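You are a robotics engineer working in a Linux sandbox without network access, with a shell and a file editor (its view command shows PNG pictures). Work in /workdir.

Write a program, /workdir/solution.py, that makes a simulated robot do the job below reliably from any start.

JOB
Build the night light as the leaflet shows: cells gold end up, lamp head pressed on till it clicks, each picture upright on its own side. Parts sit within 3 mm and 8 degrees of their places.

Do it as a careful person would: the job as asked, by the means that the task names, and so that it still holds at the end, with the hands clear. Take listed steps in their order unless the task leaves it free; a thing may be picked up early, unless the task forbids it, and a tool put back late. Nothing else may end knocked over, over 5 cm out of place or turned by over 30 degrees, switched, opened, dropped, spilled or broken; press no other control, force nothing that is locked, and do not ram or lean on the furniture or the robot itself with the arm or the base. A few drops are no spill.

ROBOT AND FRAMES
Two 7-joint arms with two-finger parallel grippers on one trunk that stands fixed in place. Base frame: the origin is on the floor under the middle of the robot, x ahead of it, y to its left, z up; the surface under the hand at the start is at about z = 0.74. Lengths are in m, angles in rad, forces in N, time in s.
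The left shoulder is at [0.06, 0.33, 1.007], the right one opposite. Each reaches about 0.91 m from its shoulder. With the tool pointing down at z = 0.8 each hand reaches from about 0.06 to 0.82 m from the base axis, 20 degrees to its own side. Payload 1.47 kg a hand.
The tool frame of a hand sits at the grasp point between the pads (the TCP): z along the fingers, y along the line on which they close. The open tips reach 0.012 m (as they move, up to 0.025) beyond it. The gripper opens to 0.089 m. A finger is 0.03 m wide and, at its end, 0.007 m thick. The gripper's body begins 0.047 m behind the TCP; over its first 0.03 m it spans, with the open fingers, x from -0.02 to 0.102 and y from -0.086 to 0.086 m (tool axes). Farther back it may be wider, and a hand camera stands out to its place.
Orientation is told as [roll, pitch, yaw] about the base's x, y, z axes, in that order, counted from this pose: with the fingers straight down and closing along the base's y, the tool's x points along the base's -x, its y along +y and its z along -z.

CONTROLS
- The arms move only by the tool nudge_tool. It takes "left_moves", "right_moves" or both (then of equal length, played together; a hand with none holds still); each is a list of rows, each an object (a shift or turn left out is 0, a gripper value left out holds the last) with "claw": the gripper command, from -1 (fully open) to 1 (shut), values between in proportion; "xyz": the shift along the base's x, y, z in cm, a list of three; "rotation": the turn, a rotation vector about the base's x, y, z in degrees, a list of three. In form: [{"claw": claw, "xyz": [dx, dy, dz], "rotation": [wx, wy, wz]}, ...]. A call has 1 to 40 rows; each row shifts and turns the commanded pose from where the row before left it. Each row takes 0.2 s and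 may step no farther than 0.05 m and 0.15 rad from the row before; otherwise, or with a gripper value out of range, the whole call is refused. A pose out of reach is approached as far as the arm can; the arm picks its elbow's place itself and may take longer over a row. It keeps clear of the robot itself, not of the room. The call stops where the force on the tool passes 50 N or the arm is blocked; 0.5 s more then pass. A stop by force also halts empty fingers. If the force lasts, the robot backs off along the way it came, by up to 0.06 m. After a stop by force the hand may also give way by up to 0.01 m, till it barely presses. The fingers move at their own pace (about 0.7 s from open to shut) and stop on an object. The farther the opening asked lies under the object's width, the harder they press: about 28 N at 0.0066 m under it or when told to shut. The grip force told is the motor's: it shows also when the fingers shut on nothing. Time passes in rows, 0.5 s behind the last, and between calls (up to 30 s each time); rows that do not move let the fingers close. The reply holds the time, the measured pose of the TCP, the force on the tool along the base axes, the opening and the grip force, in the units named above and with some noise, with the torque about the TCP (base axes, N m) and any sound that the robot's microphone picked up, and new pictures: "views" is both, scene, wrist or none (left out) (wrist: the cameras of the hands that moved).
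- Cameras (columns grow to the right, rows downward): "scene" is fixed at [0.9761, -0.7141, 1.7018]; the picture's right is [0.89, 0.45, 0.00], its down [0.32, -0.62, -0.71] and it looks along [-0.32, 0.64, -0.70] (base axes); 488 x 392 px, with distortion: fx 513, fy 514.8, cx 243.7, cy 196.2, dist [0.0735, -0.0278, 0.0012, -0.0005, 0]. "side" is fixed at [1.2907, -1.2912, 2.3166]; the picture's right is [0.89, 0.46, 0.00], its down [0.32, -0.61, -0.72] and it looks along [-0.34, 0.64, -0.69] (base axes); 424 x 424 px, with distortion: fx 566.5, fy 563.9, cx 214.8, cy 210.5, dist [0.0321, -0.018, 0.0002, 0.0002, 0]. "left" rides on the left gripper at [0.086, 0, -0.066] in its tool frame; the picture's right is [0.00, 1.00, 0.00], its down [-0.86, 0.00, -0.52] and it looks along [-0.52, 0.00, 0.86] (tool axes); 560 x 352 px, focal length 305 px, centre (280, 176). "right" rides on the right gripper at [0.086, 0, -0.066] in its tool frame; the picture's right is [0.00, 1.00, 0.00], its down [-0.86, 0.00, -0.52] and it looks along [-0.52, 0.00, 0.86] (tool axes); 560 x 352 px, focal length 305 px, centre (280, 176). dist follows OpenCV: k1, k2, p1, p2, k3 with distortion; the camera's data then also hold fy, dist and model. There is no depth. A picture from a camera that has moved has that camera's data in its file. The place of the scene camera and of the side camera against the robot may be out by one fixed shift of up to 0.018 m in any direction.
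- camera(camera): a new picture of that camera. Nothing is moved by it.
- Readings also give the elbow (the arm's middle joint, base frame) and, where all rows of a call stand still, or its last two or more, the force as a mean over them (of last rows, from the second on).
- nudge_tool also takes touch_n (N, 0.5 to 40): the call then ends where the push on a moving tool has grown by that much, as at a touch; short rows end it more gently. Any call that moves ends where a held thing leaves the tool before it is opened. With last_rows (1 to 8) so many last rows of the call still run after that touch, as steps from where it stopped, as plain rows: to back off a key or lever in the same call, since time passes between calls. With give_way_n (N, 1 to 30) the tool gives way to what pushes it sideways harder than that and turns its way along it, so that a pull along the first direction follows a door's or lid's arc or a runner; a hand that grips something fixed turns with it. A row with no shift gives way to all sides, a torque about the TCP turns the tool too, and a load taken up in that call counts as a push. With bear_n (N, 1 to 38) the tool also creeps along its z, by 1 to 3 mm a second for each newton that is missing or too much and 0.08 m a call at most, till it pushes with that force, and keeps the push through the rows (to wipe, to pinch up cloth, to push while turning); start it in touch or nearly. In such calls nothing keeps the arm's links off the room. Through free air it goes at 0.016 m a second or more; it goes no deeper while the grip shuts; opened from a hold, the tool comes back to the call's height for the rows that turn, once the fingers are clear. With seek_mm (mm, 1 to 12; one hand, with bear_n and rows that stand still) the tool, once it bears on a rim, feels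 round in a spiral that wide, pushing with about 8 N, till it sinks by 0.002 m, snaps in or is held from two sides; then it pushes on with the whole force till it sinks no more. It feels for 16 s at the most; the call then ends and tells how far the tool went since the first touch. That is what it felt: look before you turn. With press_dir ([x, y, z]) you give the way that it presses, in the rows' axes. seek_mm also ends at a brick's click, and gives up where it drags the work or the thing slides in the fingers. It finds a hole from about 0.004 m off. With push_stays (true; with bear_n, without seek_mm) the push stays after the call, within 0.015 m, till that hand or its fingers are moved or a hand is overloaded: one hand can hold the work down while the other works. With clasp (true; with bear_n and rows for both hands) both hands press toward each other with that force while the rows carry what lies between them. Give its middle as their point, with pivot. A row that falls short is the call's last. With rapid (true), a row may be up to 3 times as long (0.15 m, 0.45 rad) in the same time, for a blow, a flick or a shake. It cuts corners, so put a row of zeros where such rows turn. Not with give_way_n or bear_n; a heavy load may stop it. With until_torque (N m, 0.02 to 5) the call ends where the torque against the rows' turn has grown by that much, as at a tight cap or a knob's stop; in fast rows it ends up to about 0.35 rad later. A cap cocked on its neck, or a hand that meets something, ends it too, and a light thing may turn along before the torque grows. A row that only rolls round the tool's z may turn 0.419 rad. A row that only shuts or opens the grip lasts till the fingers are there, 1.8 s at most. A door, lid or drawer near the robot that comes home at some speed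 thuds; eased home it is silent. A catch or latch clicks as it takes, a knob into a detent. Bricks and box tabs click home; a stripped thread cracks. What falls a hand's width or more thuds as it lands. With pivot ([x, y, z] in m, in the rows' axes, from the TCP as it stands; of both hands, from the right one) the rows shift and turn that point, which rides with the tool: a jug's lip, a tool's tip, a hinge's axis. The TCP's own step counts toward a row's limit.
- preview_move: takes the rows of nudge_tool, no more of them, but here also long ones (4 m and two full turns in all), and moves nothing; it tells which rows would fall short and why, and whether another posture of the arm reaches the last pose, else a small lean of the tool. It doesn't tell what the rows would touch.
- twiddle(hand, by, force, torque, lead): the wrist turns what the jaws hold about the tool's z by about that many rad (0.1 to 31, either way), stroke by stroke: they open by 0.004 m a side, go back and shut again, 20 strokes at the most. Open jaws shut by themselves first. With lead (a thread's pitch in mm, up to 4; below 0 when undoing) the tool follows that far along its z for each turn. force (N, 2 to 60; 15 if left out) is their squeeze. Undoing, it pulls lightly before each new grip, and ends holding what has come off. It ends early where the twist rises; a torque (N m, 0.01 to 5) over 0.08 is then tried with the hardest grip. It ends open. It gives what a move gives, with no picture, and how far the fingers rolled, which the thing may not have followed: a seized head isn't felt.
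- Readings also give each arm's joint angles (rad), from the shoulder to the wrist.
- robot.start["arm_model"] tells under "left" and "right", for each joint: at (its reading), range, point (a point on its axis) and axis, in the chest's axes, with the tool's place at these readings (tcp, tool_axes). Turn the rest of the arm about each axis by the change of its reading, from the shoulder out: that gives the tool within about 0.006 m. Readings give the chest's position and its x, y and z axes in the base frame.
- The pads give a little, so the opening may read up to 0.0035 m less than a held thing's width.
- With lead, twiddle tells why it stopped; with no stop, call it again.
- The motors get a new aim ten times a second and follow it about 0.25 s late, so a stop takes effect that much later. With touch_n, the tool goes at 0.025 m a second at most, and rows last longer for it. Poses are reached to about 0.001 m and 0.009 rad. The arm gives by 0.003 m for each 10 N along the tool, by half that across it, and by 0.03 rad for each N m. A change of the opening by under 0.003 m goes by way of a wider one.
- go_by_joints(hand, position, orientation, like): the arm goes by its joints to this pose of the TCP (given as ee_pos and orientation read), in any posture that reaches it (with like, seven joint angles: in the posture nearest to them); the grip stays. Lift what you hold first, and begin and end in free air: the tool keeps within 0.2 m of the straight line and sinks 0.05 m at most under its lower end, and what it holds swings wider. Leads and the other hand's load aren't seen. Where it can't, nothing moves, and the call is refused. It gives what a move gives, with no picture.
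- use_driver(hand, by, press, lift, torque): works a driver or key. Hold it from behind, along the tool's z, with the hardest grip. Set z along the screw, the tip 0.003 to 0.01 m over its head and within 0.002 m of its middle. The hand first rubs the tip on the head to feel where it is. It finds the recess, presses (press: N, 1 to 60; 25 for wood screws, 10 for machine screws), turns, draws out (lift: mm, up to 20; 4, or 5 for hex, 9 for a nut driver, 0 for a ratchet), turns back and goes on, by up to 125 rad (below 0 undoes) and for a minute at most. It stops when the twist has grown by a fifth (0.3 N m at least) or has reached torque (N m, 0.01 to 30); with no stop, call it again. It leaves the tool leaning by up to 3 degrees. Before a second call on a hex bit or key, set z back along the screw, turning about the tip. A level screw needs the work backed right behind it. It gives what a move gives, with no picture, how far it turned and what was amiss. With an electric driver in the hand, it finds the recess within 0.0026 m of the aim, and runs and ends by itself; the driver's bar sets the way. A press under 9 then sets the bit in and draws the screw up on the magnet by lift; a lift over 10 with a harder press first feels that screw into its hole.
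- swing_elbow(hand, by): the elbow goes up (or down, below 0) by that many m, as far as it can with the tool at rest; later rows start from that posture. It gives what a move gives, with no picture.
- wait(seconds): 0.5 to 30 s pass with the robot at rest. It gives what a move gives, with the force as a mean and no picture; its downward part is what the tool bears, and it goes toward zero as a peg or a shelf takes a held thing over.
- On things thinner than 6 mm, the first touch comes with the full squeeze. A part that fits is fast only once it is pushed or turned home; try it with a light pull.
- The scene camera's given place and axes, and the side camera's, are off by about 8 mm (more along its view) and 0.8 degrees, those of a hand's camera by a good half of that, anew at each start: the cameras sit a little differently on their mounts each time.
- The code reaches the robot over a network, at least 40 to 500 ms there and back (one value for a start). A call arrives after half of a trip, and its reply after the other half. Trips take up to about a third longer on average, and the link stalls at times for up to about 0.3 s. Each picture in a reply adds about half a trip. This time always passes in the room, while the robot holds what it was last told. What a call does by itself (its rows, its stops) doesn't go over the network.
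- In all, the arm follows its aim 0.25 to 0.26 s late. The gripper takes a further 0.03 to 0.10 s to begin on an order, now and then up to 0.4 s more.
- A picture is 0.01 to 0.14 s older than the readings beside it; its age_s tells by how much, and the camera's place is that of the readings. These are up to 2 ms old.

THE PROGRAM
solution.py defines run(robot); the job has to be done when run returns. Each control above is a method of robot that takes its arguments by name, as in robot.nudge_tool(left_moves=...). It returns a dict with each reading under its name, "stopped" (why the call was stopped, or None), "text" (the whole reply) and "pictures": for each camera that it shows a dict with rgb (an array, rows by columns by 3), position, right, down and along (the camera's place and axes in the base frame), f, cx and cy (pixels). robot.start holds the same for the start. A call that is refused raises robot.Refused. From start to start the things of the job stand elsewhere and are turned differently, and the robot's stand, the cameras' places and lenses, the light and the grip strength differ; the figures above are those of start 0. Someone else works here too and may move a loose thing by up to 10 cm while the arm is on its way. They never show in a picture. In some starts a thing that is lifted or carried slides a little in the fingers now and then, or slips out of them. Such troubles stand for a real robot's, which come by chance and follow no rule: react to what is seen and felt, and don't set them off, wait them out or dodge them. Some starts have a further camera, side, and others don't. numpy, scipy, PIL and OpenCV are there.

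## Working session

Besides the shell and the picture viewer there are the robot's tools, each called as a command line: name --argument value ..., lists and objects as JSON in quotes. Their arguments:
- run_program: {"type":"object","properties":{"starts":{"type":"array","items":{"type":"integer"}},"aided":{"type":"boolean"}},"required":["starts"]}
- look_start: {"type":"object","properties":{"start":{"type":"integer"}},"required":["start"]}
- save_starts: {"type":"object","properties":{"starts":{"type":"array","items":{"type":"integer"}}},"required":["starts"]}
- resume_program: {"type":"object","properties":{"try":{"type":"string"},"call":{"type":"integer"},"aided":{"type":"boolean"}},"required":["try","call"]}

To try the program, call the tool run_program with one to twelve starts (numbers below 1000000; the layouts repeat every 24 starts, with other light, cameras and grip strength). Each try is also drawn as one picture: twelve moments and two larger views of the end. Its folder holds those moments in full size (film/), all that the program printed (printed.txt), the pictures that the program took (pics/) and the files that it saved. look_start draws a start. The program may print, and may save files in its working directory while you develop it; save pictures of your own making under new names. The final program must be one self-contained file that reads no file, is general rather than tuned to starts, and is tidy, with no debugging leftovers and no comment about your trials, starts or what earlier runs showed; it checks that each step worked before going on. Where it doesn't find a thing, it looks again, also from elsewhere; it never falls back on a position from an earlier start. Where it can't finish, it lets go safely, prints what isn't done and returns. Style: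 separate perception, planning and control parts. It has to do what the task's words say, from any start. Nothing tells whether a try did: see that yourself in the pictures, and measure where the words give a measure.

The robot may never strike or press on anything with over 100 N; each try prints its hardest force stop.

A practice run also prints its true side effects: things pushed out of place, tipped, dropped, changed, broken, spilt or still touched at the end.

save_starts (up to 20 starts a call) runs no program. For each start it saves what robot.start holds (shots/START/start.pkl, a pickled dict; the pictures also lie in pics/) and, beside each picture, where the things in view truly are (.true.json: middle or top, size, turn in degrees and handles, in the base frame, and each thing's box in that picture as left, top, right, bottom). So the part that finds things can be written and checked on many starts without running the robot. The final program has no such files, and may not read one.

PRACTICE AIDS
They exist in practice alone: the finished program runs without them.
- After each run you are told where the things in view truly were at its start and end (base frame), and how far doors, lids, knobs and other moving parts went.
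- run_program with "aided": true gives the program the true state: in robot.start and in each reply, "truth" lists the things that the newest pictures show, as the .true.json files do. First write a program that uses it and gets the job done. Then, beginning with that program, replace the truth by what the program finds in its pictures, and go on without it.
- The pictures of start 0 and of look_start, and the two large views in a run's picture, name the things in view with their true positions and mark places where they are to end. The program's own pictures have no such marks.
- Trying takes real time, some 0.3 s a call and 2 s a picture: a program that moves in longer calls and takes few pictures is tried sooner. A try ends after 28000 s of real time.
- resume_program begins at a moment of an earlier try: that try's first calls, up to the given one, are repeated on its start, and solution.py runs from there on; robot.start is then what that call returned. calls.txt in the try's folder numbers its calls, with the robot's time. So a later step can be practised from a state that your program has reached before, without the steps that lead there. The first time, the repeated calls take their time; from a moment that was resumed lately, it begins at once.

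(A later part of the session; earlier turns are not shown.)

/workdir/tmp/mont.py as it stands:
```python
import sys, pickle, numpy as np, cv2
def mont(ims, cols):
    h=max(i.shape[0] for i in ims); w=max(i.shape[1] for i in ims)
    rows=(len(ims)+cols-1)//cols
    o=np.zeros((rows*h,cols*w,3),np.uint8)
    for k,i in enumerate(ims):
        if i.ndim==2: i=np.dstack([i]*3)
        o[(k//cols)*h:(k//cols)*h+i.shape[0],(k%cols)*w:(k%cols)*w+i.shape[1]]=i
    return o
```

look_start --start 2

```text
t: 0.0
left_ee_pos: [0.418, 0.1984, 1.0912]
left_orientation: [0.0, 0.0, 0.0]
left_ft_force: [0.7, -1.2, 0.0]
left_ft_torque: [-0.01, 0.01, -0.01]
left_finger_gap: 0.0888
left_gripper_force: 0.1
left_joint angles: [1.44, -0.539, -0.812, 1.997, -0.382, 1.539, -2.424]
left_elbow: [0.0828, 0.4534, 1.2767]
right_ee_pos: [0.4441, -0.1305, 1.035]
right_orientation: [0.0, 0.0, 0.0]
right_ft_force: [0.7, 0.6, 0.4]
right_ft_torque: [0.01, 0.02, 0.0]
right_finger_gap: 0.0889
right_gripper_force: 0.0
right_joint angles: [0.934, -0.173, -0.421, 2.014, -0.073, 1.286, -2.601]
right_elbow: [0.0745, -0.3468, 1.3057]
chest position: [0.0, -0.0002, 1.007]
chest axes: [[1.0, 0.0, 0.0], [0.0, 1.0, 0.0], [0.0, 0.0, 1.0]]
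pictures: runs/003_start2/pics/000_scene.png, runs/003_start2/pics/000_right.png, runs/003_start2/pics/000_left.png, runs/003_start2/pics/000_side.png
```

```bash
cd /workdir; cat > tmp/base.py <<'E'
import numpy as np, cv2, pickle
from scipy.spatial.transform import Rotation as Rot
R0=np.diag([-1.,1,-1])
def Rz(a): return Rot.from_euler('z',a).as_matrix()
def Ry(a): return Rot.from_euler('y',a).as_matrix()
def Rx(a): return Rot.from_euler('x',a).as_matrix()
rad=np.radians
class Bot:
    def __init__(s,robot):
        s.r=robot; s.last=robot.start; s.n=0
        s.truth=robot.start.get('truth')
        s.log=[]
    def pose(s,h):
        return np.array(s.last[h+'_ee_pos']), Rot.from_euler('xyz',s.last[h+'_orientation']).as_matrix()@R0
    def rows(s,h,p,R,step=0.04,astep=0.13):
        p0,Ra=s.pose(h)
        d=np.asarray(p)-p0; w=Rot.from_matrix(R@Ra.T).as_rotvec()
        n=max(1,int(np.ceil(max(np.linalg.norm(d)/step,np.linalg.norm(w)/astep))))
        return [{'xyz':list(map(float,d/n*100)),'rotation':list(map(float,np.degrees(w/n)))} for _ in range(n)]
    def nudge(s,h,rows,**k):
        s.last=s.r.nudge_tool(**{h+'_moves':rows},**k)
        if s.last['stopped']: print('stopped',s.last['stopped'])
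        return s.last
    def move(s,h,p,R,step=0.04,**k):
        r=s.nudge(h,s.rows(h,p,R,step),**k)
        q,Q=s.pose(h)
        print(h,'at',q.round(4),'err',((q-p)*1000).round(1),np.degrees(Rot.from_matrix(Q@R.T).as_rotvec()).round(2),r[h+'_joint angles'])
        return r
    def snap(s,h,name):
        r=s.r.camera(camera=h)
        pic=r['pictures'][h]
        pickle.dump({'pic':pic,'reply':{k:v for k,v in r.items() if k!='pictures'},'last':{k:v for k,v in s.last.items() if k!='pictures'}},open(name+'.pkl','wb'))
        cv2.imwrite(name+'.png',pic['rgb'][:,:,::-1])
        return r
CAMP=np.array([0.086,0,-0.066]); CAMA=np.array([-0.5174,0,0.8557])
def lookpose(target,dist,yaw,down):
    """camera looks at target from dist, heading yaw, 'down' deg below horizontal"""
    R=Rz(yaw)@Ry(rad(down-58.84))@R0
    along=R@CAMA
    cam=np.asarray(target)-along*dist
    return cam-R@CAMP,R
E
cat tmp/base.py > solution.py; cat >> solution.py <<'E'
def run(robot):
    b=Bot(robot)
    print(robot.start['truth'])
    y=rad(-35); c=np.array([0.817,0.218,0.873])
    ex=Rz(y)@[1,0,0]; ey=Rz(y)@[0,1,0]
    b.move('right',[0.35,-0.35,1.05],R0)
    up=ey*0.5+np.array([0,0,0.866])
    k=0
    for dx,dz,d in [(0,0,0.33),(-0.12,0.06,0.2),(0.0,0.06,0.2),(0.12,0.06,0.2),(0.12,-0.05,0.2),(0,-0.05,0.2),(-0.12,-0.05,0.2)]:
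        p,R=lookpose(c+dx*ex+dz*up,d,y+np.pi/2,40)
        if k==0: b.move('left',[0.5,0.15,1.05],R)
        b.move('left',p,R); r=b.snap('left','leaf%d'%k); k+=1
    print(r['text']); print(r.keys())
E
```

```text
(no output)
```

run_program --starts '[0]' --aided true

```text
start 0: the program ran to its end; ended at 20 s after 16 calls; force stops 0; side effects: none; picture: runs/004_start0/film.png
truly, at the start (base frame, m): night light base middle [0.587, 0.015, 0.759], turned -21.0 degrees; battery cell middle [0.443, 0.188, 0.77], turned -42.0 degrees; battery cell middle [0.488, 0.148, 0.77], turned -42.0 degrees; grooved post middle [0.479, 0.229, 0.812], turned -42.0 degrees; grooved post middle [0.524, 0.189, 0.812], turned -42.0 degrees; grooved post middle [0.516, 0.27, 0.812], turned -132.0 degrees; grooved post middle [0.561, 0.231, 0.812], turned 48.0 degrees; cat panel middle [0.766, -0.031, 0.8], turned -50.0 degrees; moon panel middle [0.704, -0.082, 0.8], turned -50.0 degrees; cloud panel middle [0.796, -0.005, 0.8], turned -50.0 degrees; star panel middle [0.735, -0.056, 0.8], turned -50.0 degrees; top frame middle [0.363, 0.071, 0.745], turned -65.0 degrees; lantern roof middle [0.633, -0.222, 0.764], turned -111.0 degrees; lamp head middle [0.499, -0.129, 0.771], turned 116.0 degrees; post holder middle [0.502, 0.208, 0.749], turned -42.0 degrees; night light leaflet middle [0.817, 0.218, 0.873], turned -35.0 degrees
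truly, at the end (base frame, m): night light base middle [0.587, 0.015, 0.759], turned -21.0 degrees; battery cell middle [0.443, 0.188, 0.77], turned -42.0 degrees; battery cell middle [0.488, 0.148, 0.77], turned -42.0 degrees; grooved post middle [0.479, 0.229, 0.812], turned -42.0 degrees; grooved post middle [0.524, 0.189, 0.812], turned -42.0 degrees; grooved post middle [0.516, 0.27, 0.812], turned -132.0 degrees; grooved post middle [0.561, 0.231, 0.812], turned 48.0 degrees; cat panel middle [0.766, -0.031, 0.8], turned -50.0 degrees; moon panel middle [0.704, -0.082, 0.8], turned -50.0 degrees; cloud panel middle [0.796, -0.005, 0.8], turned -50.0 degrees; star panel middle [0.735, -0.056, 0.8], turned -50.0 degrees; top frame middle [0.363, 0.071, 0.745], turned -65.0 degrees; lantern roof middle [0.633, -0.222, 0.764], turned -111.0 degrees; lamp head middle [0.499, -0.129, 0.771], turned 116.0 degrees; night light leaflet middle [0.817, 0.218, 0.873], turned -35.0 degrees; post holder middle [0.502, 0.208, 0.749], turned -42.0 degrees
 0.878]}, {'name': 'cat panel', 'centre': [0.766, -0.031, 0.8], 'size': [0.084, 0.003, 0.109], 'yaw': -50.0, 'tilt': 0, 'foot_top_z': [0.746, 0.855]}, {'name': 'moon panel', 'centre': [0.704, -0.082, 0.8], 'size': [0.084, 0.003, 0.109], 'yaw': -50.0, 'tilt': 0, 'foot_top_z': [0.746, 0.855]}, {'name': 'cloud panel', 'centre': [0.796, -0.005, 0.8], 'size': [0.084, 0.003, 0.109], 'yaw': -50.0, 'tilt': 0, 'foot_top_z': [0.746, 0.855]}, {'name': 'star panel', 'centre': [0.735, -0.056, 0.8], 'size': [0.084, 0.003, 0.109], 'yaw': -50.0, 'tilt': 0, 'foot_top_z': [0.746, 0.855]}, {'name': 'top frame', 'centre': [0.363, 0.071, 0.745], 'size': [0.12, 0.12, 0.011], 'yaw': -65.0, 'tilt': 0, 'foot_top_z': [0.74, 0.751]}, {'name': 'lantern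 roof', 'centre': [0.633, -0.222, 0.764], 'size': [0.084, 0.084, 0.048], 'yaw': -111.0, 'tilt': 0, 'foot_top_z': [0.74, 0.788]}, {'name': 'lamp head', 'centre': [0.499, -0.129, 0.771], 'size': [0.046, 0.046, 0.063], 'yaw': 116.0, 'tilt': 0, 'foot_top_z': [0.74, 0.803]}, {'name': 'post holder', 'centre': [0.502, 0.208, 0.749], 'size': [0.118, 0.158, 0.018], 'yaw': -42.0, 'tilt': 0, 'foot_top_z': [0.74, 0.758]}, {'name': 'night light leaflet', 'centre': [0.817, 0.218, 0.873], 'size': [0.42, 0.193, 0.265], 'yaw': -35.0, 'tilt': 0, 'foot_top_z': [0.74, 1.005]}]
right at [ 0.3479 -0.3496  1.0512] err [-2.1  0.4  1.2] [0.23 0.   0.11] [0.695, -0.794, -0.52, 2.354, -0.36, 1.513, -2.808]
left at [0.5008 0.1486 1.0499] err [ 0.8 -1.4 -0.1] [0.02 0.12 0.04] [0.836, -0.045, -0.286, 1.887, -0.354, 1.297, -1.534]
left at [0.7039 0.1034 1.0509] err [-27.    8.3   0.5] [-0.1  -0.06 -0.03] [0.52, 0.976, -0.291, 0.387, -0.077, 1.712, -1.834]
left at [0.7091 0.2681 1.0178] err [ 2.2 -1.9 -1. ] [-0.1  -0.06 -0.03] [0.414, 0.532, -0.318, 1.264, -0.143, 1.222, -1.993]
left at [0.7634 0.2249 1.0182] err [-41.8  23.7  -0.6] [-0.01 -0.13 -0.03] [0.293, 1.089, -0.267, 0.284, -0.061, 1.641, -2.007]
left at [0.7641 0.2234 1.0173] err [-139.4   91.    -1.5] [-0.01 -0.13 -0.03] [0.328, 0.997, -0.29, 0.468, -0.056, 1.557, -2.0]
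left at [0.7648 0.2213 1.0153] err [-107.2  134.    91.7] [-0.04 -0.17 -0.05] [0.34, 0.995, -0.326, 0.482, -0.024, 1.545, -2.004]
left at [0.7738 0.1579 0.9213] err [ 0.1  1.7 -2.3] [ 0.06 -0.04  0.  ] [0.401, 1.18, -0.314, 0.407, -0.023, 1.468, -1.887]
left at [0.677  0.2256 0.9232] err [ 1.6  0.6 -0.4] [-0.04 -0.17 -0.05] [0.595, 0.508, -0.414, 1.587, -0.133, 0.962, -1.871]
taken
dict_keys(['stopped', 'text', 'taken', 'truth', 'pictures'])
```

```bash
cd /workdir; ls runs/004_start0 runs/004_start0/*/; cat runs/004_start0/calls.txt | cut -c1-200; python3 - <<'E'
import sys; sys.path.insert(0,'tmp')
from mont import *
import glob
fs=sorted(glob.glob('runs/004_start0/**/leaf*.png',recursive=True)); print(fs)
ims=[cv2.resize(cv2.imread(f),None,fx=1.7,fy=1.7,interpolation=cv2.INTER_CUBIC) for f in fs]
cv2.imwrite('tmp/m.png',mont([ims[i] for i in (0,1,2,5,6)],2))
E
```

```text
runs/004_start0:
calls.txt
film
film.png
leaf0.pkl
leaf0.png
leaf1.pkl
leaf1.png
leaf2.pkl
leaf2.png
leaf3.pkl
leaf3.png
leaf4.pkl
leaf4.png
leaf5.pkl
leaf5.png
leaf6.pkl
leaf6.png
pics
printed.txt
solution.py

runs/004_start0/film/:
00_0s.png
01_0s.png
02_7s.png
03_7s.png
04_7s.png
05_12s.png
06_12s.png
07_17s.png
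08_17s.png
09_17s.png
10_20s.png
11_20s.png

runs/004_start0/pics/:
000_left.json
000_left.png
000_right.json
000_right.png
000_scene.json
000_scene.png
000_side.json
000_side.png
005_left.json
005_left.png
007_left.json
007_left.png
010_left.json
010_left.png
012_left.json
012_left.png
014_left.json
014_left.png
016_left.json
016_left.png
019_left.json
019_left.png
1 2.1 s nudge_tool
2 4.4 s nudge_tool
3 6.7 s nudge_tool
4 6.9 s camera
5 9.6 s nudge_tool
6 9.9 s camera
7 12.1 s nudge_tool
8 12.3 s camera
9 13.5 s nudge_tool
10 13.7 s camera
11 15.0 s nudge_tool
12 15.2 s camera
13 16.8 s nudge_tool
14 17.2 s camera
15 19.3 s nudge_tool
16 19.6 s camera
['runs/004_start0/leaf0.png', 'runs/004_start0/leaf1.png', 'runs/004_start0/leaf2.png', 'runs/004_start0/leaf3.png', 'runs/004_start0/leaf4.png', 'runs/004_start0/leaf5.png', 'runs/004_start0/leaf6.png']
```

View /workdir/tmp/m.png

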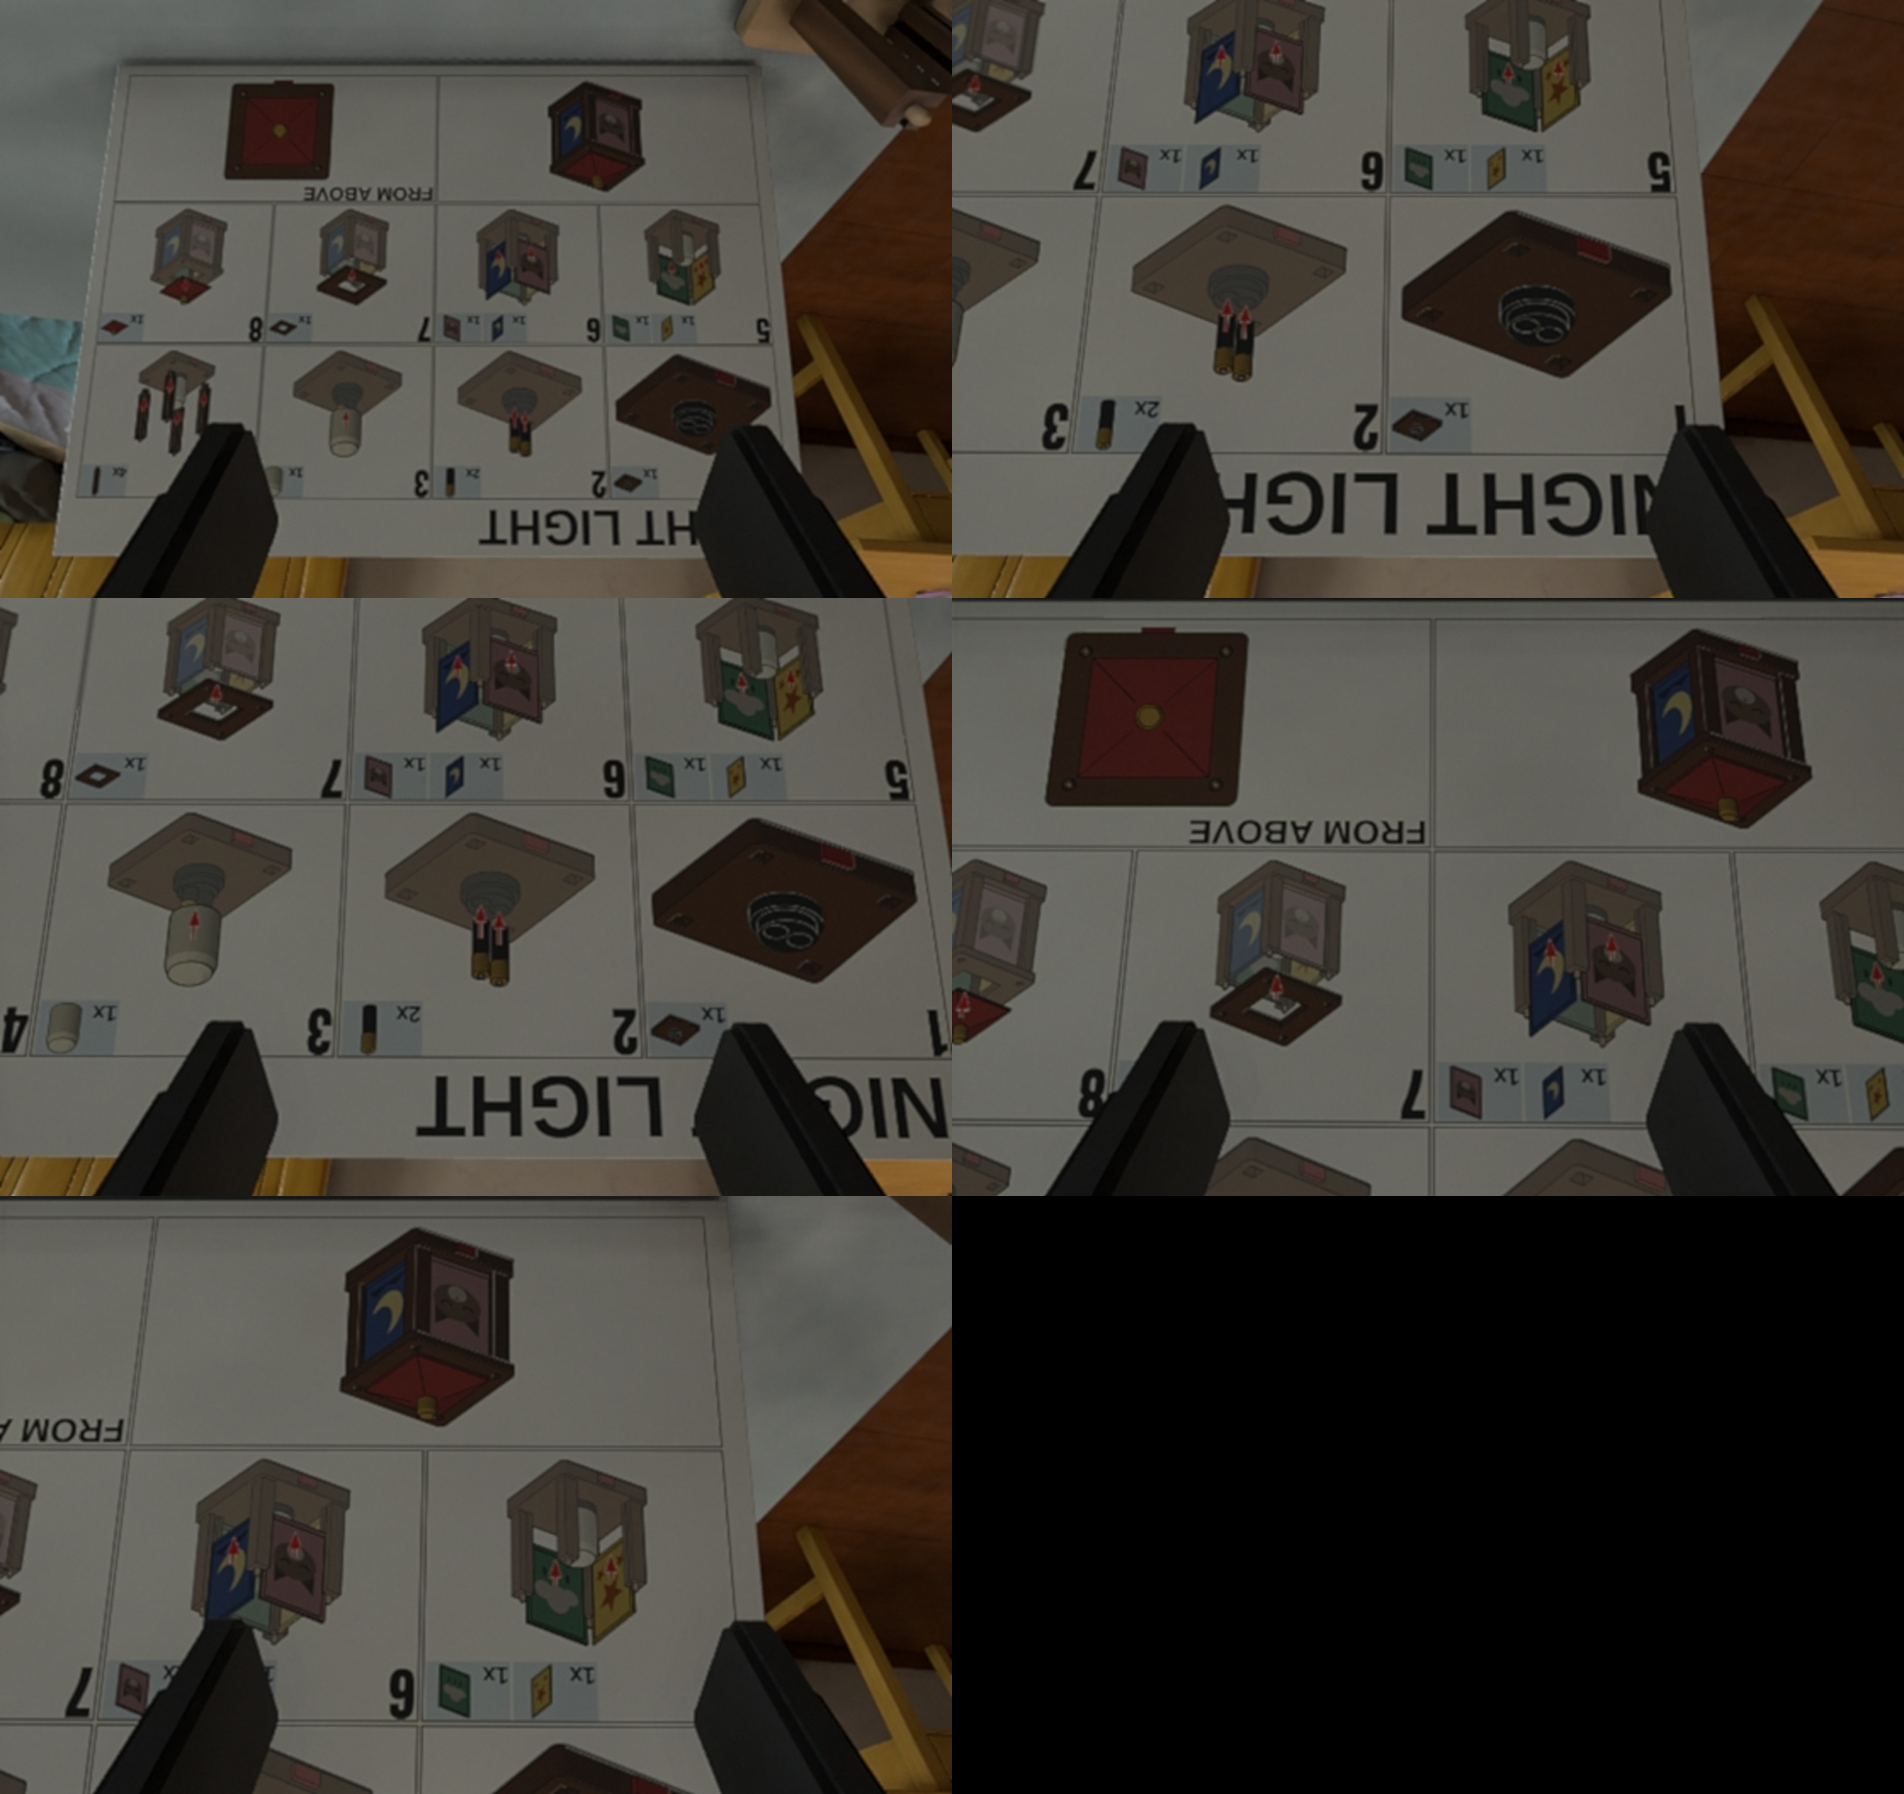

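```bash
cd /workdir; python3 - <<'E'
import sys; sys.path.insert(0,'tmp')
from mont import *
def crop(f,x0,y0,x1,y1,s):
    im=cv2.imread('runs/004_start0/'+f)[y0:y1,x0:x1][::-1,::-1]
    return cv2.resize(np.clip(im*2.0,0,255).astype(np.uint8),None,fx=s,fy=s,interpolation=cv2.INTER_CUBIC)
cv2.imwrite('tmp/m.png',mont([crop('leaf6.png',90,0,410,300,3),crop('leaf5.png',30,0,350,300,3)],2))
E
```

```text
(no output)
```

View /workdir/tmp/m.png

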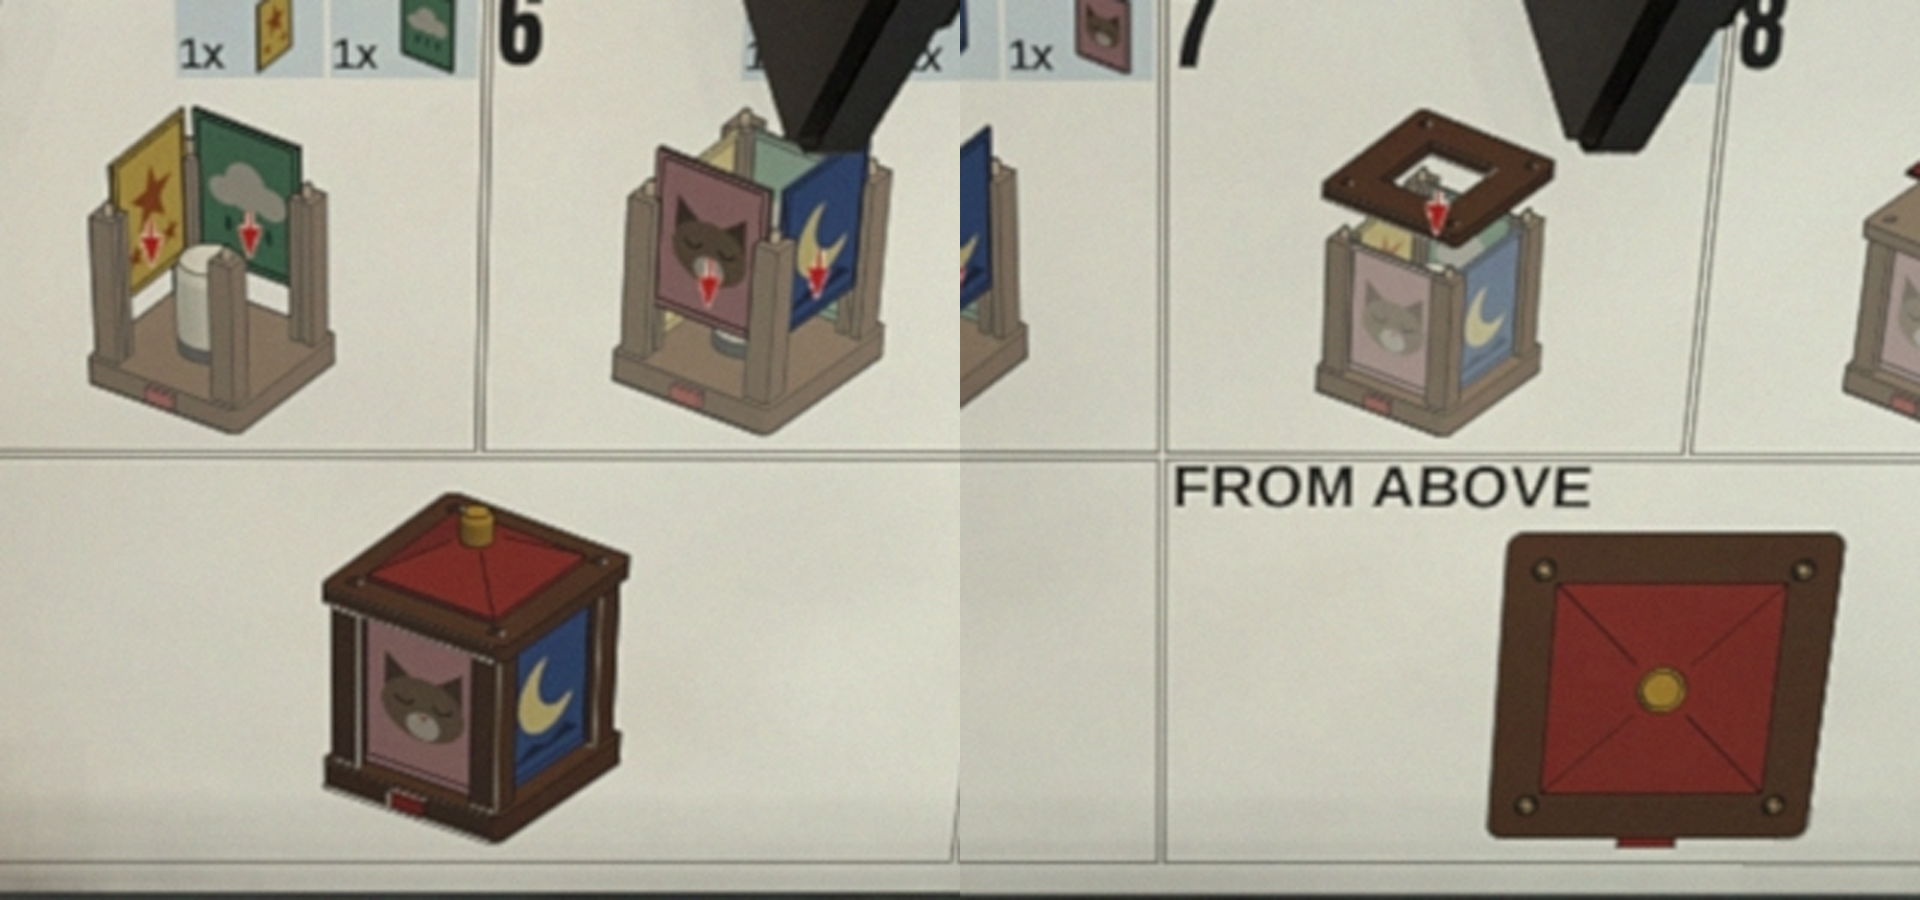

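```bash
cd /workdir; cat tmp/base.py > solution.py; cat >> solution.py <<'E'
def run(robot):
    b=Bot(robot)
    T={}
    for t in robot.start['truth']: T.setdefault(t['name'],[]).append(t)
    def C(n,i=0): return np.array(T[n][i]['centre'])
    def Y(n,i=0): return rad(T[n][i]['yaw'])
    b.move('right',[0.35,-0.35,1.05],R0)
    k=0
    def look(h,name,c,d,yaw,down):
        p,R=lookpose(c,d,yaw,down)
        q,_=b.pose(h)
        b.move(h,[q[0],q[1],max(q[2],0.95)],_)
        b.move(h,[p[0],p[1],max(p[2],0.95)],R)
        b.move(h,p,R); b.snap(h,name)
    c=C('post holder'); c[2]=0.878; c[:2]+=(Rz(Y('post holder'))@[0,0.028,0])[:2]
    look('left','post0',c,0.15,Y('post holder'),75)
    look('left','post1',c,0.15,Y('post holder')+np.pi/2,75)
    look('left','post2',c-[0,0,0.06],0.22,Y('post holder')+np.pi/2,55)
    c=(C('battery cell',0)+C('battery cell',1))/2
    look('left','cell0',c-(Rz(Y('post holder'))@[0,0.02,0]),0.19,Y('post holder')+np.pi/2,59)
    look('left','frame0',C('top frame'),0.17,Y('top frame')+np.pi/2,70)
    look('left','base0',C('night light base'),0.17,Y('night light base'),70)
    look('left','base1',C('night light base'),0.17,Y('night light base')+np.pi/2,70)
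    look('left','base2',C('night light base'),0.17,Y('night light base')+np.pi/4,59)
    b.move('left',[0.5,0.05,1.0],R0)
    b.move('left',[0.4,0.35,1.05],R0)
    look('right','lamp0',C('lamp head'),0.17,0,59)
    look('right','lamp1',C('lamp head'),0.17,0,35)
    look('right','roof0',C('lantern roof'),0.17,Y('lantern roof')+np.pi/2,59)
    look('right','roof1',C('lantern roof'),0.17,Y('lantern roof')+np.pi/2,30)
    c=(C('cat panel')+C('star panel'))/2
    look('right','pan0',c,0.22,Y('cat panel')+np.pi/2,59)
    look('right','pan1',c,0.22,Y('cat panel'),59)
E
```

```text
(no output)
```

run_program --starts '[2]' --aided true

```text
start 2: the program ran to its end; ended at 99 s after 59 calls; force stops 0; side effects: none; picture: runs/005_start2/film.png
truly, at the start (base frame, m): night light base middle [0.549, 0.004, 0.759], turned -50.0 degrees; battery cell middle [0.42, 0.184, 0.77], turned -40.0 degrees; battery cell middle [0.466, 0.146, 0.77], turned -40.0 degrees; grooved post middle [0.455, 0.226, 0.812], turned -40.0 degrees; grooved post middle [0.501, 0.188, 0.812], turned -40.0 degrees; grooved post middle [0.49, 0.269, 0.812], turned -130.0 degrees; grooved post middle [0.536, 0.23, 0.812], turned 50.0 degrees; cat panel middle [0.734, -0.026, 0.8], turned -37.0 degrees; moon panel middle [0.686, -0.091, 0.8], turned -37.0 degrees; cloud panel middle [0.758, 0.006, 0.8], turned -37.0 degrees; star panel middle [0.71, -0.059, 0.8], turned -37.0 degrees; top frame middle [0.362, 0.091, 0.745], turned -47.0 degrees; lantern roof middle [0.644, -0.214, 0.764], turned 62.0 degrees; lamp head middle [0.405, -0.037, 0.771], turned -78.0 degrees; post holder middle [0.478, 0.206, 0.749], turned -40.0 degrees; panel holder middle [0.722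, -0.044, 0.755], turned -37.0 degrees
truly, at the end (base frame, m): night light base middle [0.549, 0.004, 0.759], turned -50.0 degrees; battery cell middle [0.42, 0.184, 0.77], turned -40.0 degrees; battery cell middle [0.466, 0.146, 0.77], turned -40.0 degrees; grooved post middle [0.455, 0.226, 0.812], turned -40.0 degrees; grooved post middle [0.501, 0.188, 0.812], turned -40.0 degrees; grooved post middle [0.49, 0.269, 0.812], turned -130.0 degrees; grooved post middle [0.536, 0.23, 0.812], turned 50.0 degrees; cat panel middle [0.734, -0.026, 0.8], turned -37.0 degrees; moon panel middle [0.686, -0.091, 0.8], turned -37.0 degrees; cloud panel middle [0.758, 0.006, 0.8], turned -37.0 degrees; star panel middle [0.71, -0.059, 0.8], turned -37.0 degrees; top frame middle [0.362, 0.091, 0.745], turned -47.0 degrees; lantern roof middle [0.644, -0.214, 0.764], turned 62.0 degrees; lamp head middle [0.405, -0.037, 0.771], turned -78.0 degrees; panel holder middle [0.722, -0.044, 0.755], turned -37.0 degrees; night light leaflet middle [0.817, 0.232, 0.873], turned -59.0 degrees
 -2.276]
left at [0.4016 0.3498 1.0492] err [ 1.6 -0.2 -0.8] [-0.   -0.11 -0.06] [-1.895, 0.908, 2.286, 2.199, -0.639, 1.625, -2.555]
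right at [ 0.3501 -0.3517  1.0502] err [-0.7 -1.3 -0.1] [0. 0. 0.] [0.675, -0.782, -0.513, 2.354, -0.354, 1.504, -2.822]
right at [ 0.4021 -0.0376  0.9497] err [-1.2 -0.6 -0.3] [ 0.   -0.16  0.  ] [0.977, -0.047, -0.265, 2.145, -0.014, 1.042, -2.423]
right at [ 0.4035 -0.0356  0.8491] err [ 0.2  1.4 -1.4] [ 0.11  0.24 -0.  ] [0.949, 0.119, -0.246, 2.269, 0.051, 0.761, -2.473]
right at [ 0.4038 -0.0341  0.95  ] err [0.3 1.5 0. ] [-0.   -0.    0.11] [0.937, -0.031, -0.227, 2.126, -0.002, 1.049, -2.431]
right at [ 0.3719 -0.0366  0.9521] err [0.8 0.4 2.1] [-0.   -0.05 -0.17] [0.995, -0.29, -0.117, 2.475, -0.531, 0.749, -1.902]
right at [ 0.3713 -0.0387  0.8424] err [ 0.2 -1.7 -0.5] [ 0.    0.06 -0.11] [0.909, -0.047, -0.101, 2.578, -0.787, 0.433, -1.637]
right at [ 0.3703 -0.04    0.9499] err [-1.  -1.3 -0.1] [ 0.1  -0.   -0.01] [0.962, -0.298, -0.089, 2.492, -0.518, 0.74, -1.915]
right at [ 0.4966 -0.1178  0.9501] err [-1.489e+02  9.700e+01  1.000e-01] [ 17.14  -4.27 -80.59] [2.332, -1.66, -1.077, 2.175, -1.555, 1.819, -3.058]
right at [ 0.4971 -0.1181  0.9487] err [-148.4   96.7  105.2] [ 17.02  -4.32 -80.59] [2.328, -1.66, -1.08, 2.175, -1.557, 1.817, -3.058]
right at [ 0.4972 -0.1183  0.9498] err [ 0.1 -0.2 -0.2] [0. 0. 0.] [2.328, -1.658, -1.079, 2.175, -1.553, 1.817, -3.058]
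right at [ 0.4972 -0.1183  0.9497] err [-182.2  114.5   -0.3] [-12.47 -15.6  -82.78] [2.328, -1.658, -1.079, 2.175, -1.553, 1.817, -3.058]
right at [ 0.4972 -0.1183  0.9497] err [-182.2  114.5  117. ] [-12.47 -15.6  -82.78] [2.328, -1.658, -1.079, 2.175, -1.553, 1.817, -3.058]
right at [ 0.4972 -0.1183  0.9497] err [ 0.   0.  -0.3] [0. 0. 0.] [2.328, -1.658, -1.079, 2.175, -1.553, 1.817, -3.058]
right at [ 0.5263 -0.1106  0.9519] err [-179.2  -46.1    1.9] [  6.2  -12.22  15.11] [2.438, -1.663, -1.065, 2.026, -1.592, 1.885, -3.06]
right at [ 0.5391 -0.1091  0.9472] err [-166.4  -44.6   24.9] [  5.75 -11.29  13.64] [2.423, -1.564, -1.138, 1.97, -1.532, 1.796, -3.06]
right at [ 0.5388 -0.109   0.9493] err [-0.3  0.1 -0.7] [ 0.05 -0.02 -0.  ] [2.423, -1.562, -1.134, 1.969, -1.529, 1.796, -3.061]
right at [ 0.6729 -0.0414  0.9488] err [-27.1 -15.4  -1.2] [-0.62 -2.59 17.19] [3.06, -1.244, -1.548, 0.913, -1.358, 1.759, -1.941]
right at [ 0.6741 -0.0424  0.9474] err [-25.9 -16.4  25.1] [-0.63 -2.59 16.5 ] [3.058, -1.246, -1.55, 0.915, -1.358, 1.756, -1.93]
```

```bash
cd /workdir; cat runs/005_start2/printed.txt | cut -c1-170 | head -30; cat > tmp/show.py <<'E'
import sys; sys.path.insert(0,'/workdir/tmp')
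from mont import *
# show.py dir scale cols names...
d=sys.argv[1]; s=float(sys.argv[2]); cols=int(sys.argv[3])
ims=[]
for n in sys.argv[4:]:
    im=cv2.imread(f'{d}/{n}.png')
    im=(255*(im/255.)**0.65).astype(np.uint8)
    im=cv2.resize(im,None,fx=s,fy=s,interpolation=cv2.INTER_CUBIC if s>=1 else cv2.INTER_AREA); cv2.putText(im,n,(5,20),0,0.6,(0,255,255),1); ims.append(im)
cv2.imwrite('/workdir/tmp/m.png',mont(ims,cols))
E
python3 tmp/show.py runs/005_start2 1.7 2 post0 post1 post2 cell0 frame0 base0
```

```text
right at [ 0.3507 -0.3509  1.0501] err [ 0.7 -0.9  0.1] [0. 0. 0.] [0.677, -0.778, -0.513, 2.354, -0.353, 1.503, -2.82]
left at [0.4181 0.1983 1.0912] err [0. 0. 0.] [0. 0. 0.] [1.44, -0.539, -0.812, 1.997, -0.382, 1.539, -2.424]
left at [0.5147 0.2119 0.9486] err [-0.8  0.8 -1.4] [0.07 0.09 0.12] [2.361, -0.728, -1.7, 1.733, -0.71, 1.646, -3.037]
left at [0.5159 0.209  0.9372] err [ 0.4 -2.1  1.6] [ 0.05 -0.12 -0.02] [2.365, -0.794, -1.674, 1.744, -0.768, 1.655, -2.997]
left at [0.5168 0.2105 0.9501] err [0.9 1.5 0.1] [-0.12 -0.05  0.02] [2.36, -0.812, -1.637, 1.716, -0.78, 1.7, -2.991]
left at [0.5118 0.2464 0.9494] err [-0.5 -0.5 -0.6] [ 0.2  -0.03 -0.24] [1.937, -0.607, -1.627, 1.943, -0.361, 1.295, -1.817]
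left at [0.5114 0.2464 0.9363] err [-0.9 -0.5  0.7] [-0.31 -0.1   0.1 ] [1.939, -0.621, -1.642, 1.97, -0.374, 1.258, -1.813]
left at [0.5115 0.2466 0.9496] err [ 0.1  0.2 -0.4] [0. 0. 0.] [1.925, -0.599, -1.625, 1.951, -0.346, 1.283, -1.826]
left at [0.4743 0.2011 0.9498] err [ 1.4  1.2 -0.2] [ 0.2  -0.02 -0.09] [1.67, -0.386, -1.227, 2.204, -0.485, 1.108, -1.578]
left at [0.4719 0.2    0.9377] err [-1.   0.1 -0.4] [-0.24 -0.02  0.07] [1.674, -0.38, -1.244, 2.236, -0.487, 1.066, -1.571]
left at [0.4709 0.1995 0.9499] err [-1.  -0.5 -0.1] [-0.07 -0.09 -0.06] [1.651, -0.398, -1.204, 2.217, -0.487, 1.105, -1.569]
left at [0.4218 0.1411 0.9518] err [-0.6  0.6  1.8] [0.29 0.28 0.08] [1.67, -0.414, -1.082, 2.262, -0.403, 1.124, -1.457]
left at [0.423  0.1397 0.8666] err [ 0.6 -0.8 -0. ] [-0.01  0.01  0.08] [1.869, -0.25, -1.372, 2.4, -0.332, 0.819, -1.534]
left at [0.4233 0.1385 0.9507] err [ 0.3 -1.2  0.7] [-0.23 -0.18 -0.06] [1.681, -0.421, -1.091, 2.267, -0.412, 1.108, -1.45]
left at [0.3716 0.1011 0.9488] err [-0.2  0.9 -1.2] [ 0.39 -0.01  0.03] [1.747, -0.51, -1.089, 2.313, -0.288, 1.124, -1.538]
left at [0.3741 0.0997 0.8224] err [ 2.3 -0.5 -0.9] [-0.16  0.18 -0.2 ] [2.183, -0.354, -1.649, 2.473, -0.25, 0.714, -1.662]
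left at [0.372  0.1007 0.9513] err [-2.1  1.   1.3] [-0.13 -0.44  0.08] [1.735, -0.517, -1.079, 2.316, -0.284, 1.119, -1.546]
left at [ 0.5598 -0.0068  0.9493] err [ 2.1 -0.5 -0.7] [ 0.15 -0.16 -0.12] [0.07, 0.911, 1.066, 1.08, -0.752, 1.717, -3.061]
left at [ 0.5587 -0.0051  0.8367] err [ 1.   1.2 -0.6] [0.19 0.16 0.1 ] [0.014, 1.002, 1.0, 1.286, -0.805, 1.478, -3.002]
left at [ 0.5573 -0.0053  0.9506] err [-1.4 -0.2  0.6] [-0.09 -0.07  0.  ] [0.065, 0.901, 1.061, 1.091, -0.738, 1.716, -3.061]
left at [0.5602 0.013  0.9495] err [ 0.9  0.3 -0.5] [0.13 0.28 0.22] [-0.164, 0.696, 0.958, 1.41, -0.37, 1.347, -1.667]
left at [0.5596 0.0103 0.8387] err [ 0.3 -2.4  1.4] [-0.25 -0.05  0.04] [-0.164, 0.817, 0.897, 1.571, -0.471, 1.098, -1.639]
left at [0.5589 0.0113 0.9515] err [-0.7  1.   1.5] [ 0.03 -0.12  0.01] [-0.173, 0.688, 0.969, 1.424, -0.368, 1.333, -1.667]
left at [0.5464 0.0059 0.9481] err [-0.9  1.7 -1.9] [ 0.11 -0.06 -0.39] [-0.208, 0.672, 1.094, 1.532, -0.609, 1.314, -2.279]
left at [0.5479 0.0036 0.8384] err [ 0.6 -0.6 -0.1] [-0.22  0.15  0.42] [-0.164, 0.794, 0.974, 1.658, -0.719, 1.093, -2.201]
left at [0.4993 0.0502 0.9988] err [-0.7  0.2 -1.2] [ 0.   -0.17  0.  ] [-0.532, 0.415, 1.302, 1.751, -0.421, 1.297, -2.276]
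left at [0.4016 0.3498 1.0492] err [ 1.6 -0.2 -0.8] [-0.   -0.11 -0.06] [-1.895, 0.908, 2.286, 2.199, -0.639, 1.625, -2.555]
right at [ 0.3501 -0.3517  1.0502] err [-0.7 -1.3 -0.1] [0. 0. 0.] [0.675, -0.782, -0.513, 2.354, -0.354, 1.504, -2.822]
right at [ 0.4021 -0.0376  0.9497] err [-1.2 -0.6 -0.3] [ 0.   -0.16  0.  ] [0.977, -0.047, -0.265, 2.145, -0.014, 1.042, -2.423]
right at [ 0.4035 -0.0356  0.8491] err [ 0.2  1.4 -1.4] [ 0.11  0.24 -0.  ] [0.949, 0.119, -0.246, 2.269, 0.051, 0.761, -2.473]
```

View /workdir/tmp/m.png

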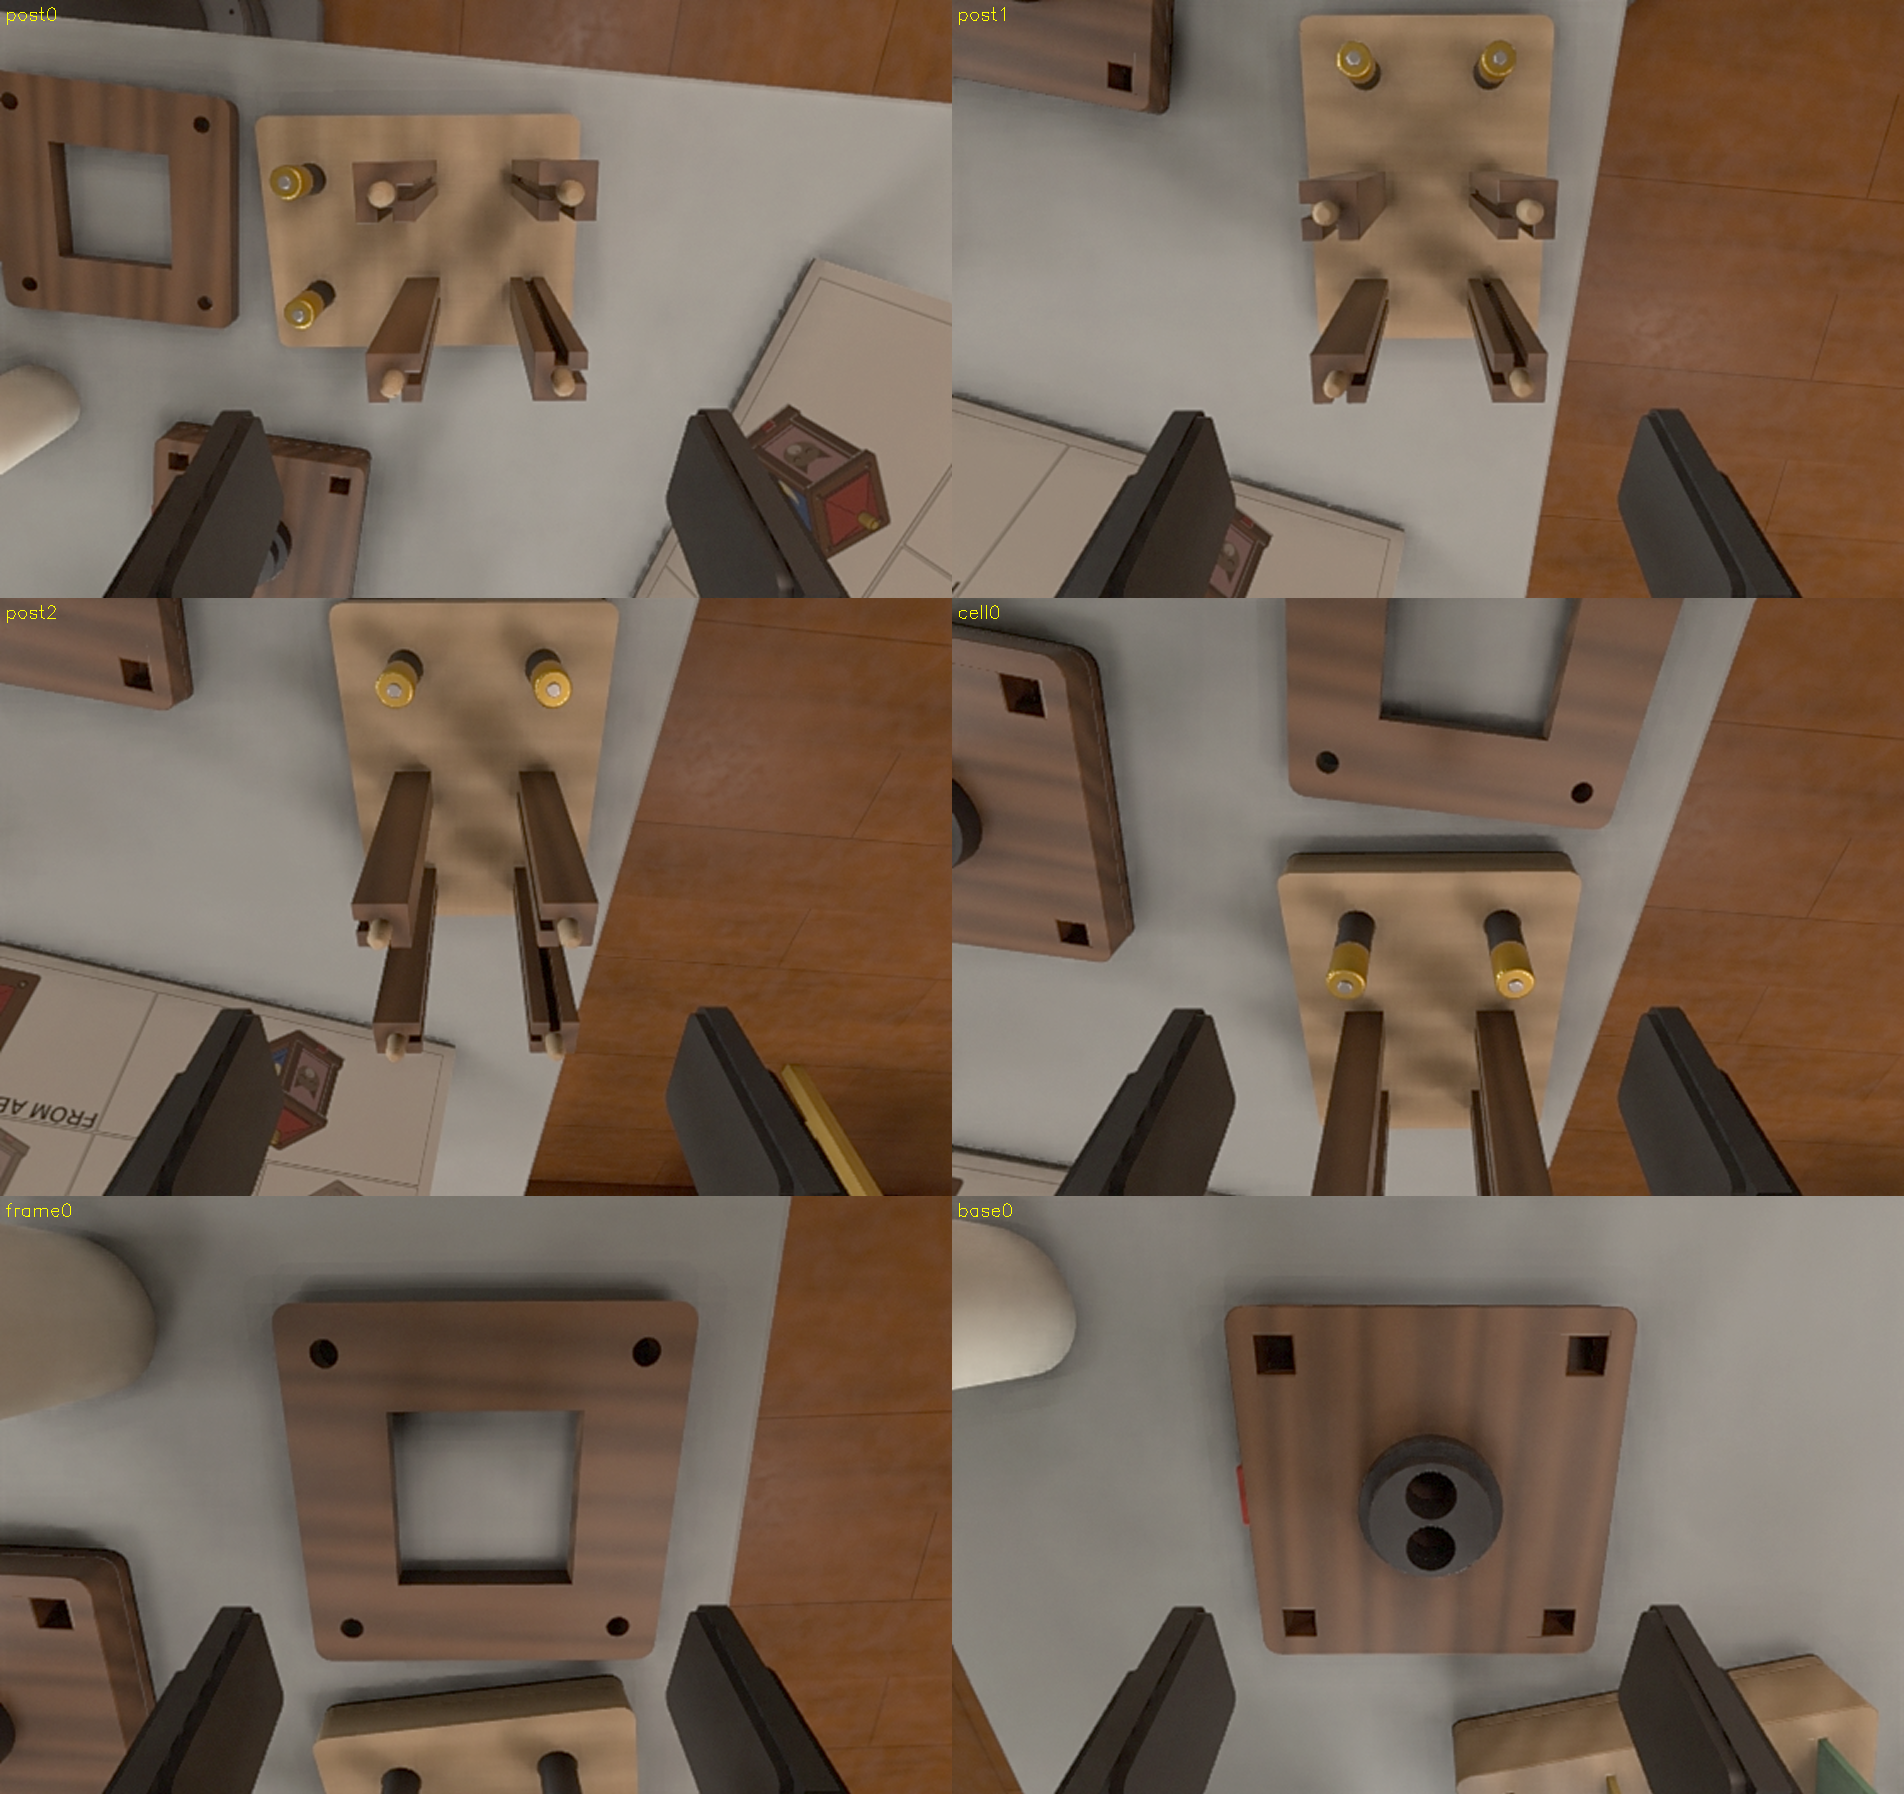

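```bash
cd /workdir; python3 tmp/show.py runs/005_start2 1.5 2 base1 base2 lamp0 lamp1 pan0 pan1
```

```text
(no output)
```

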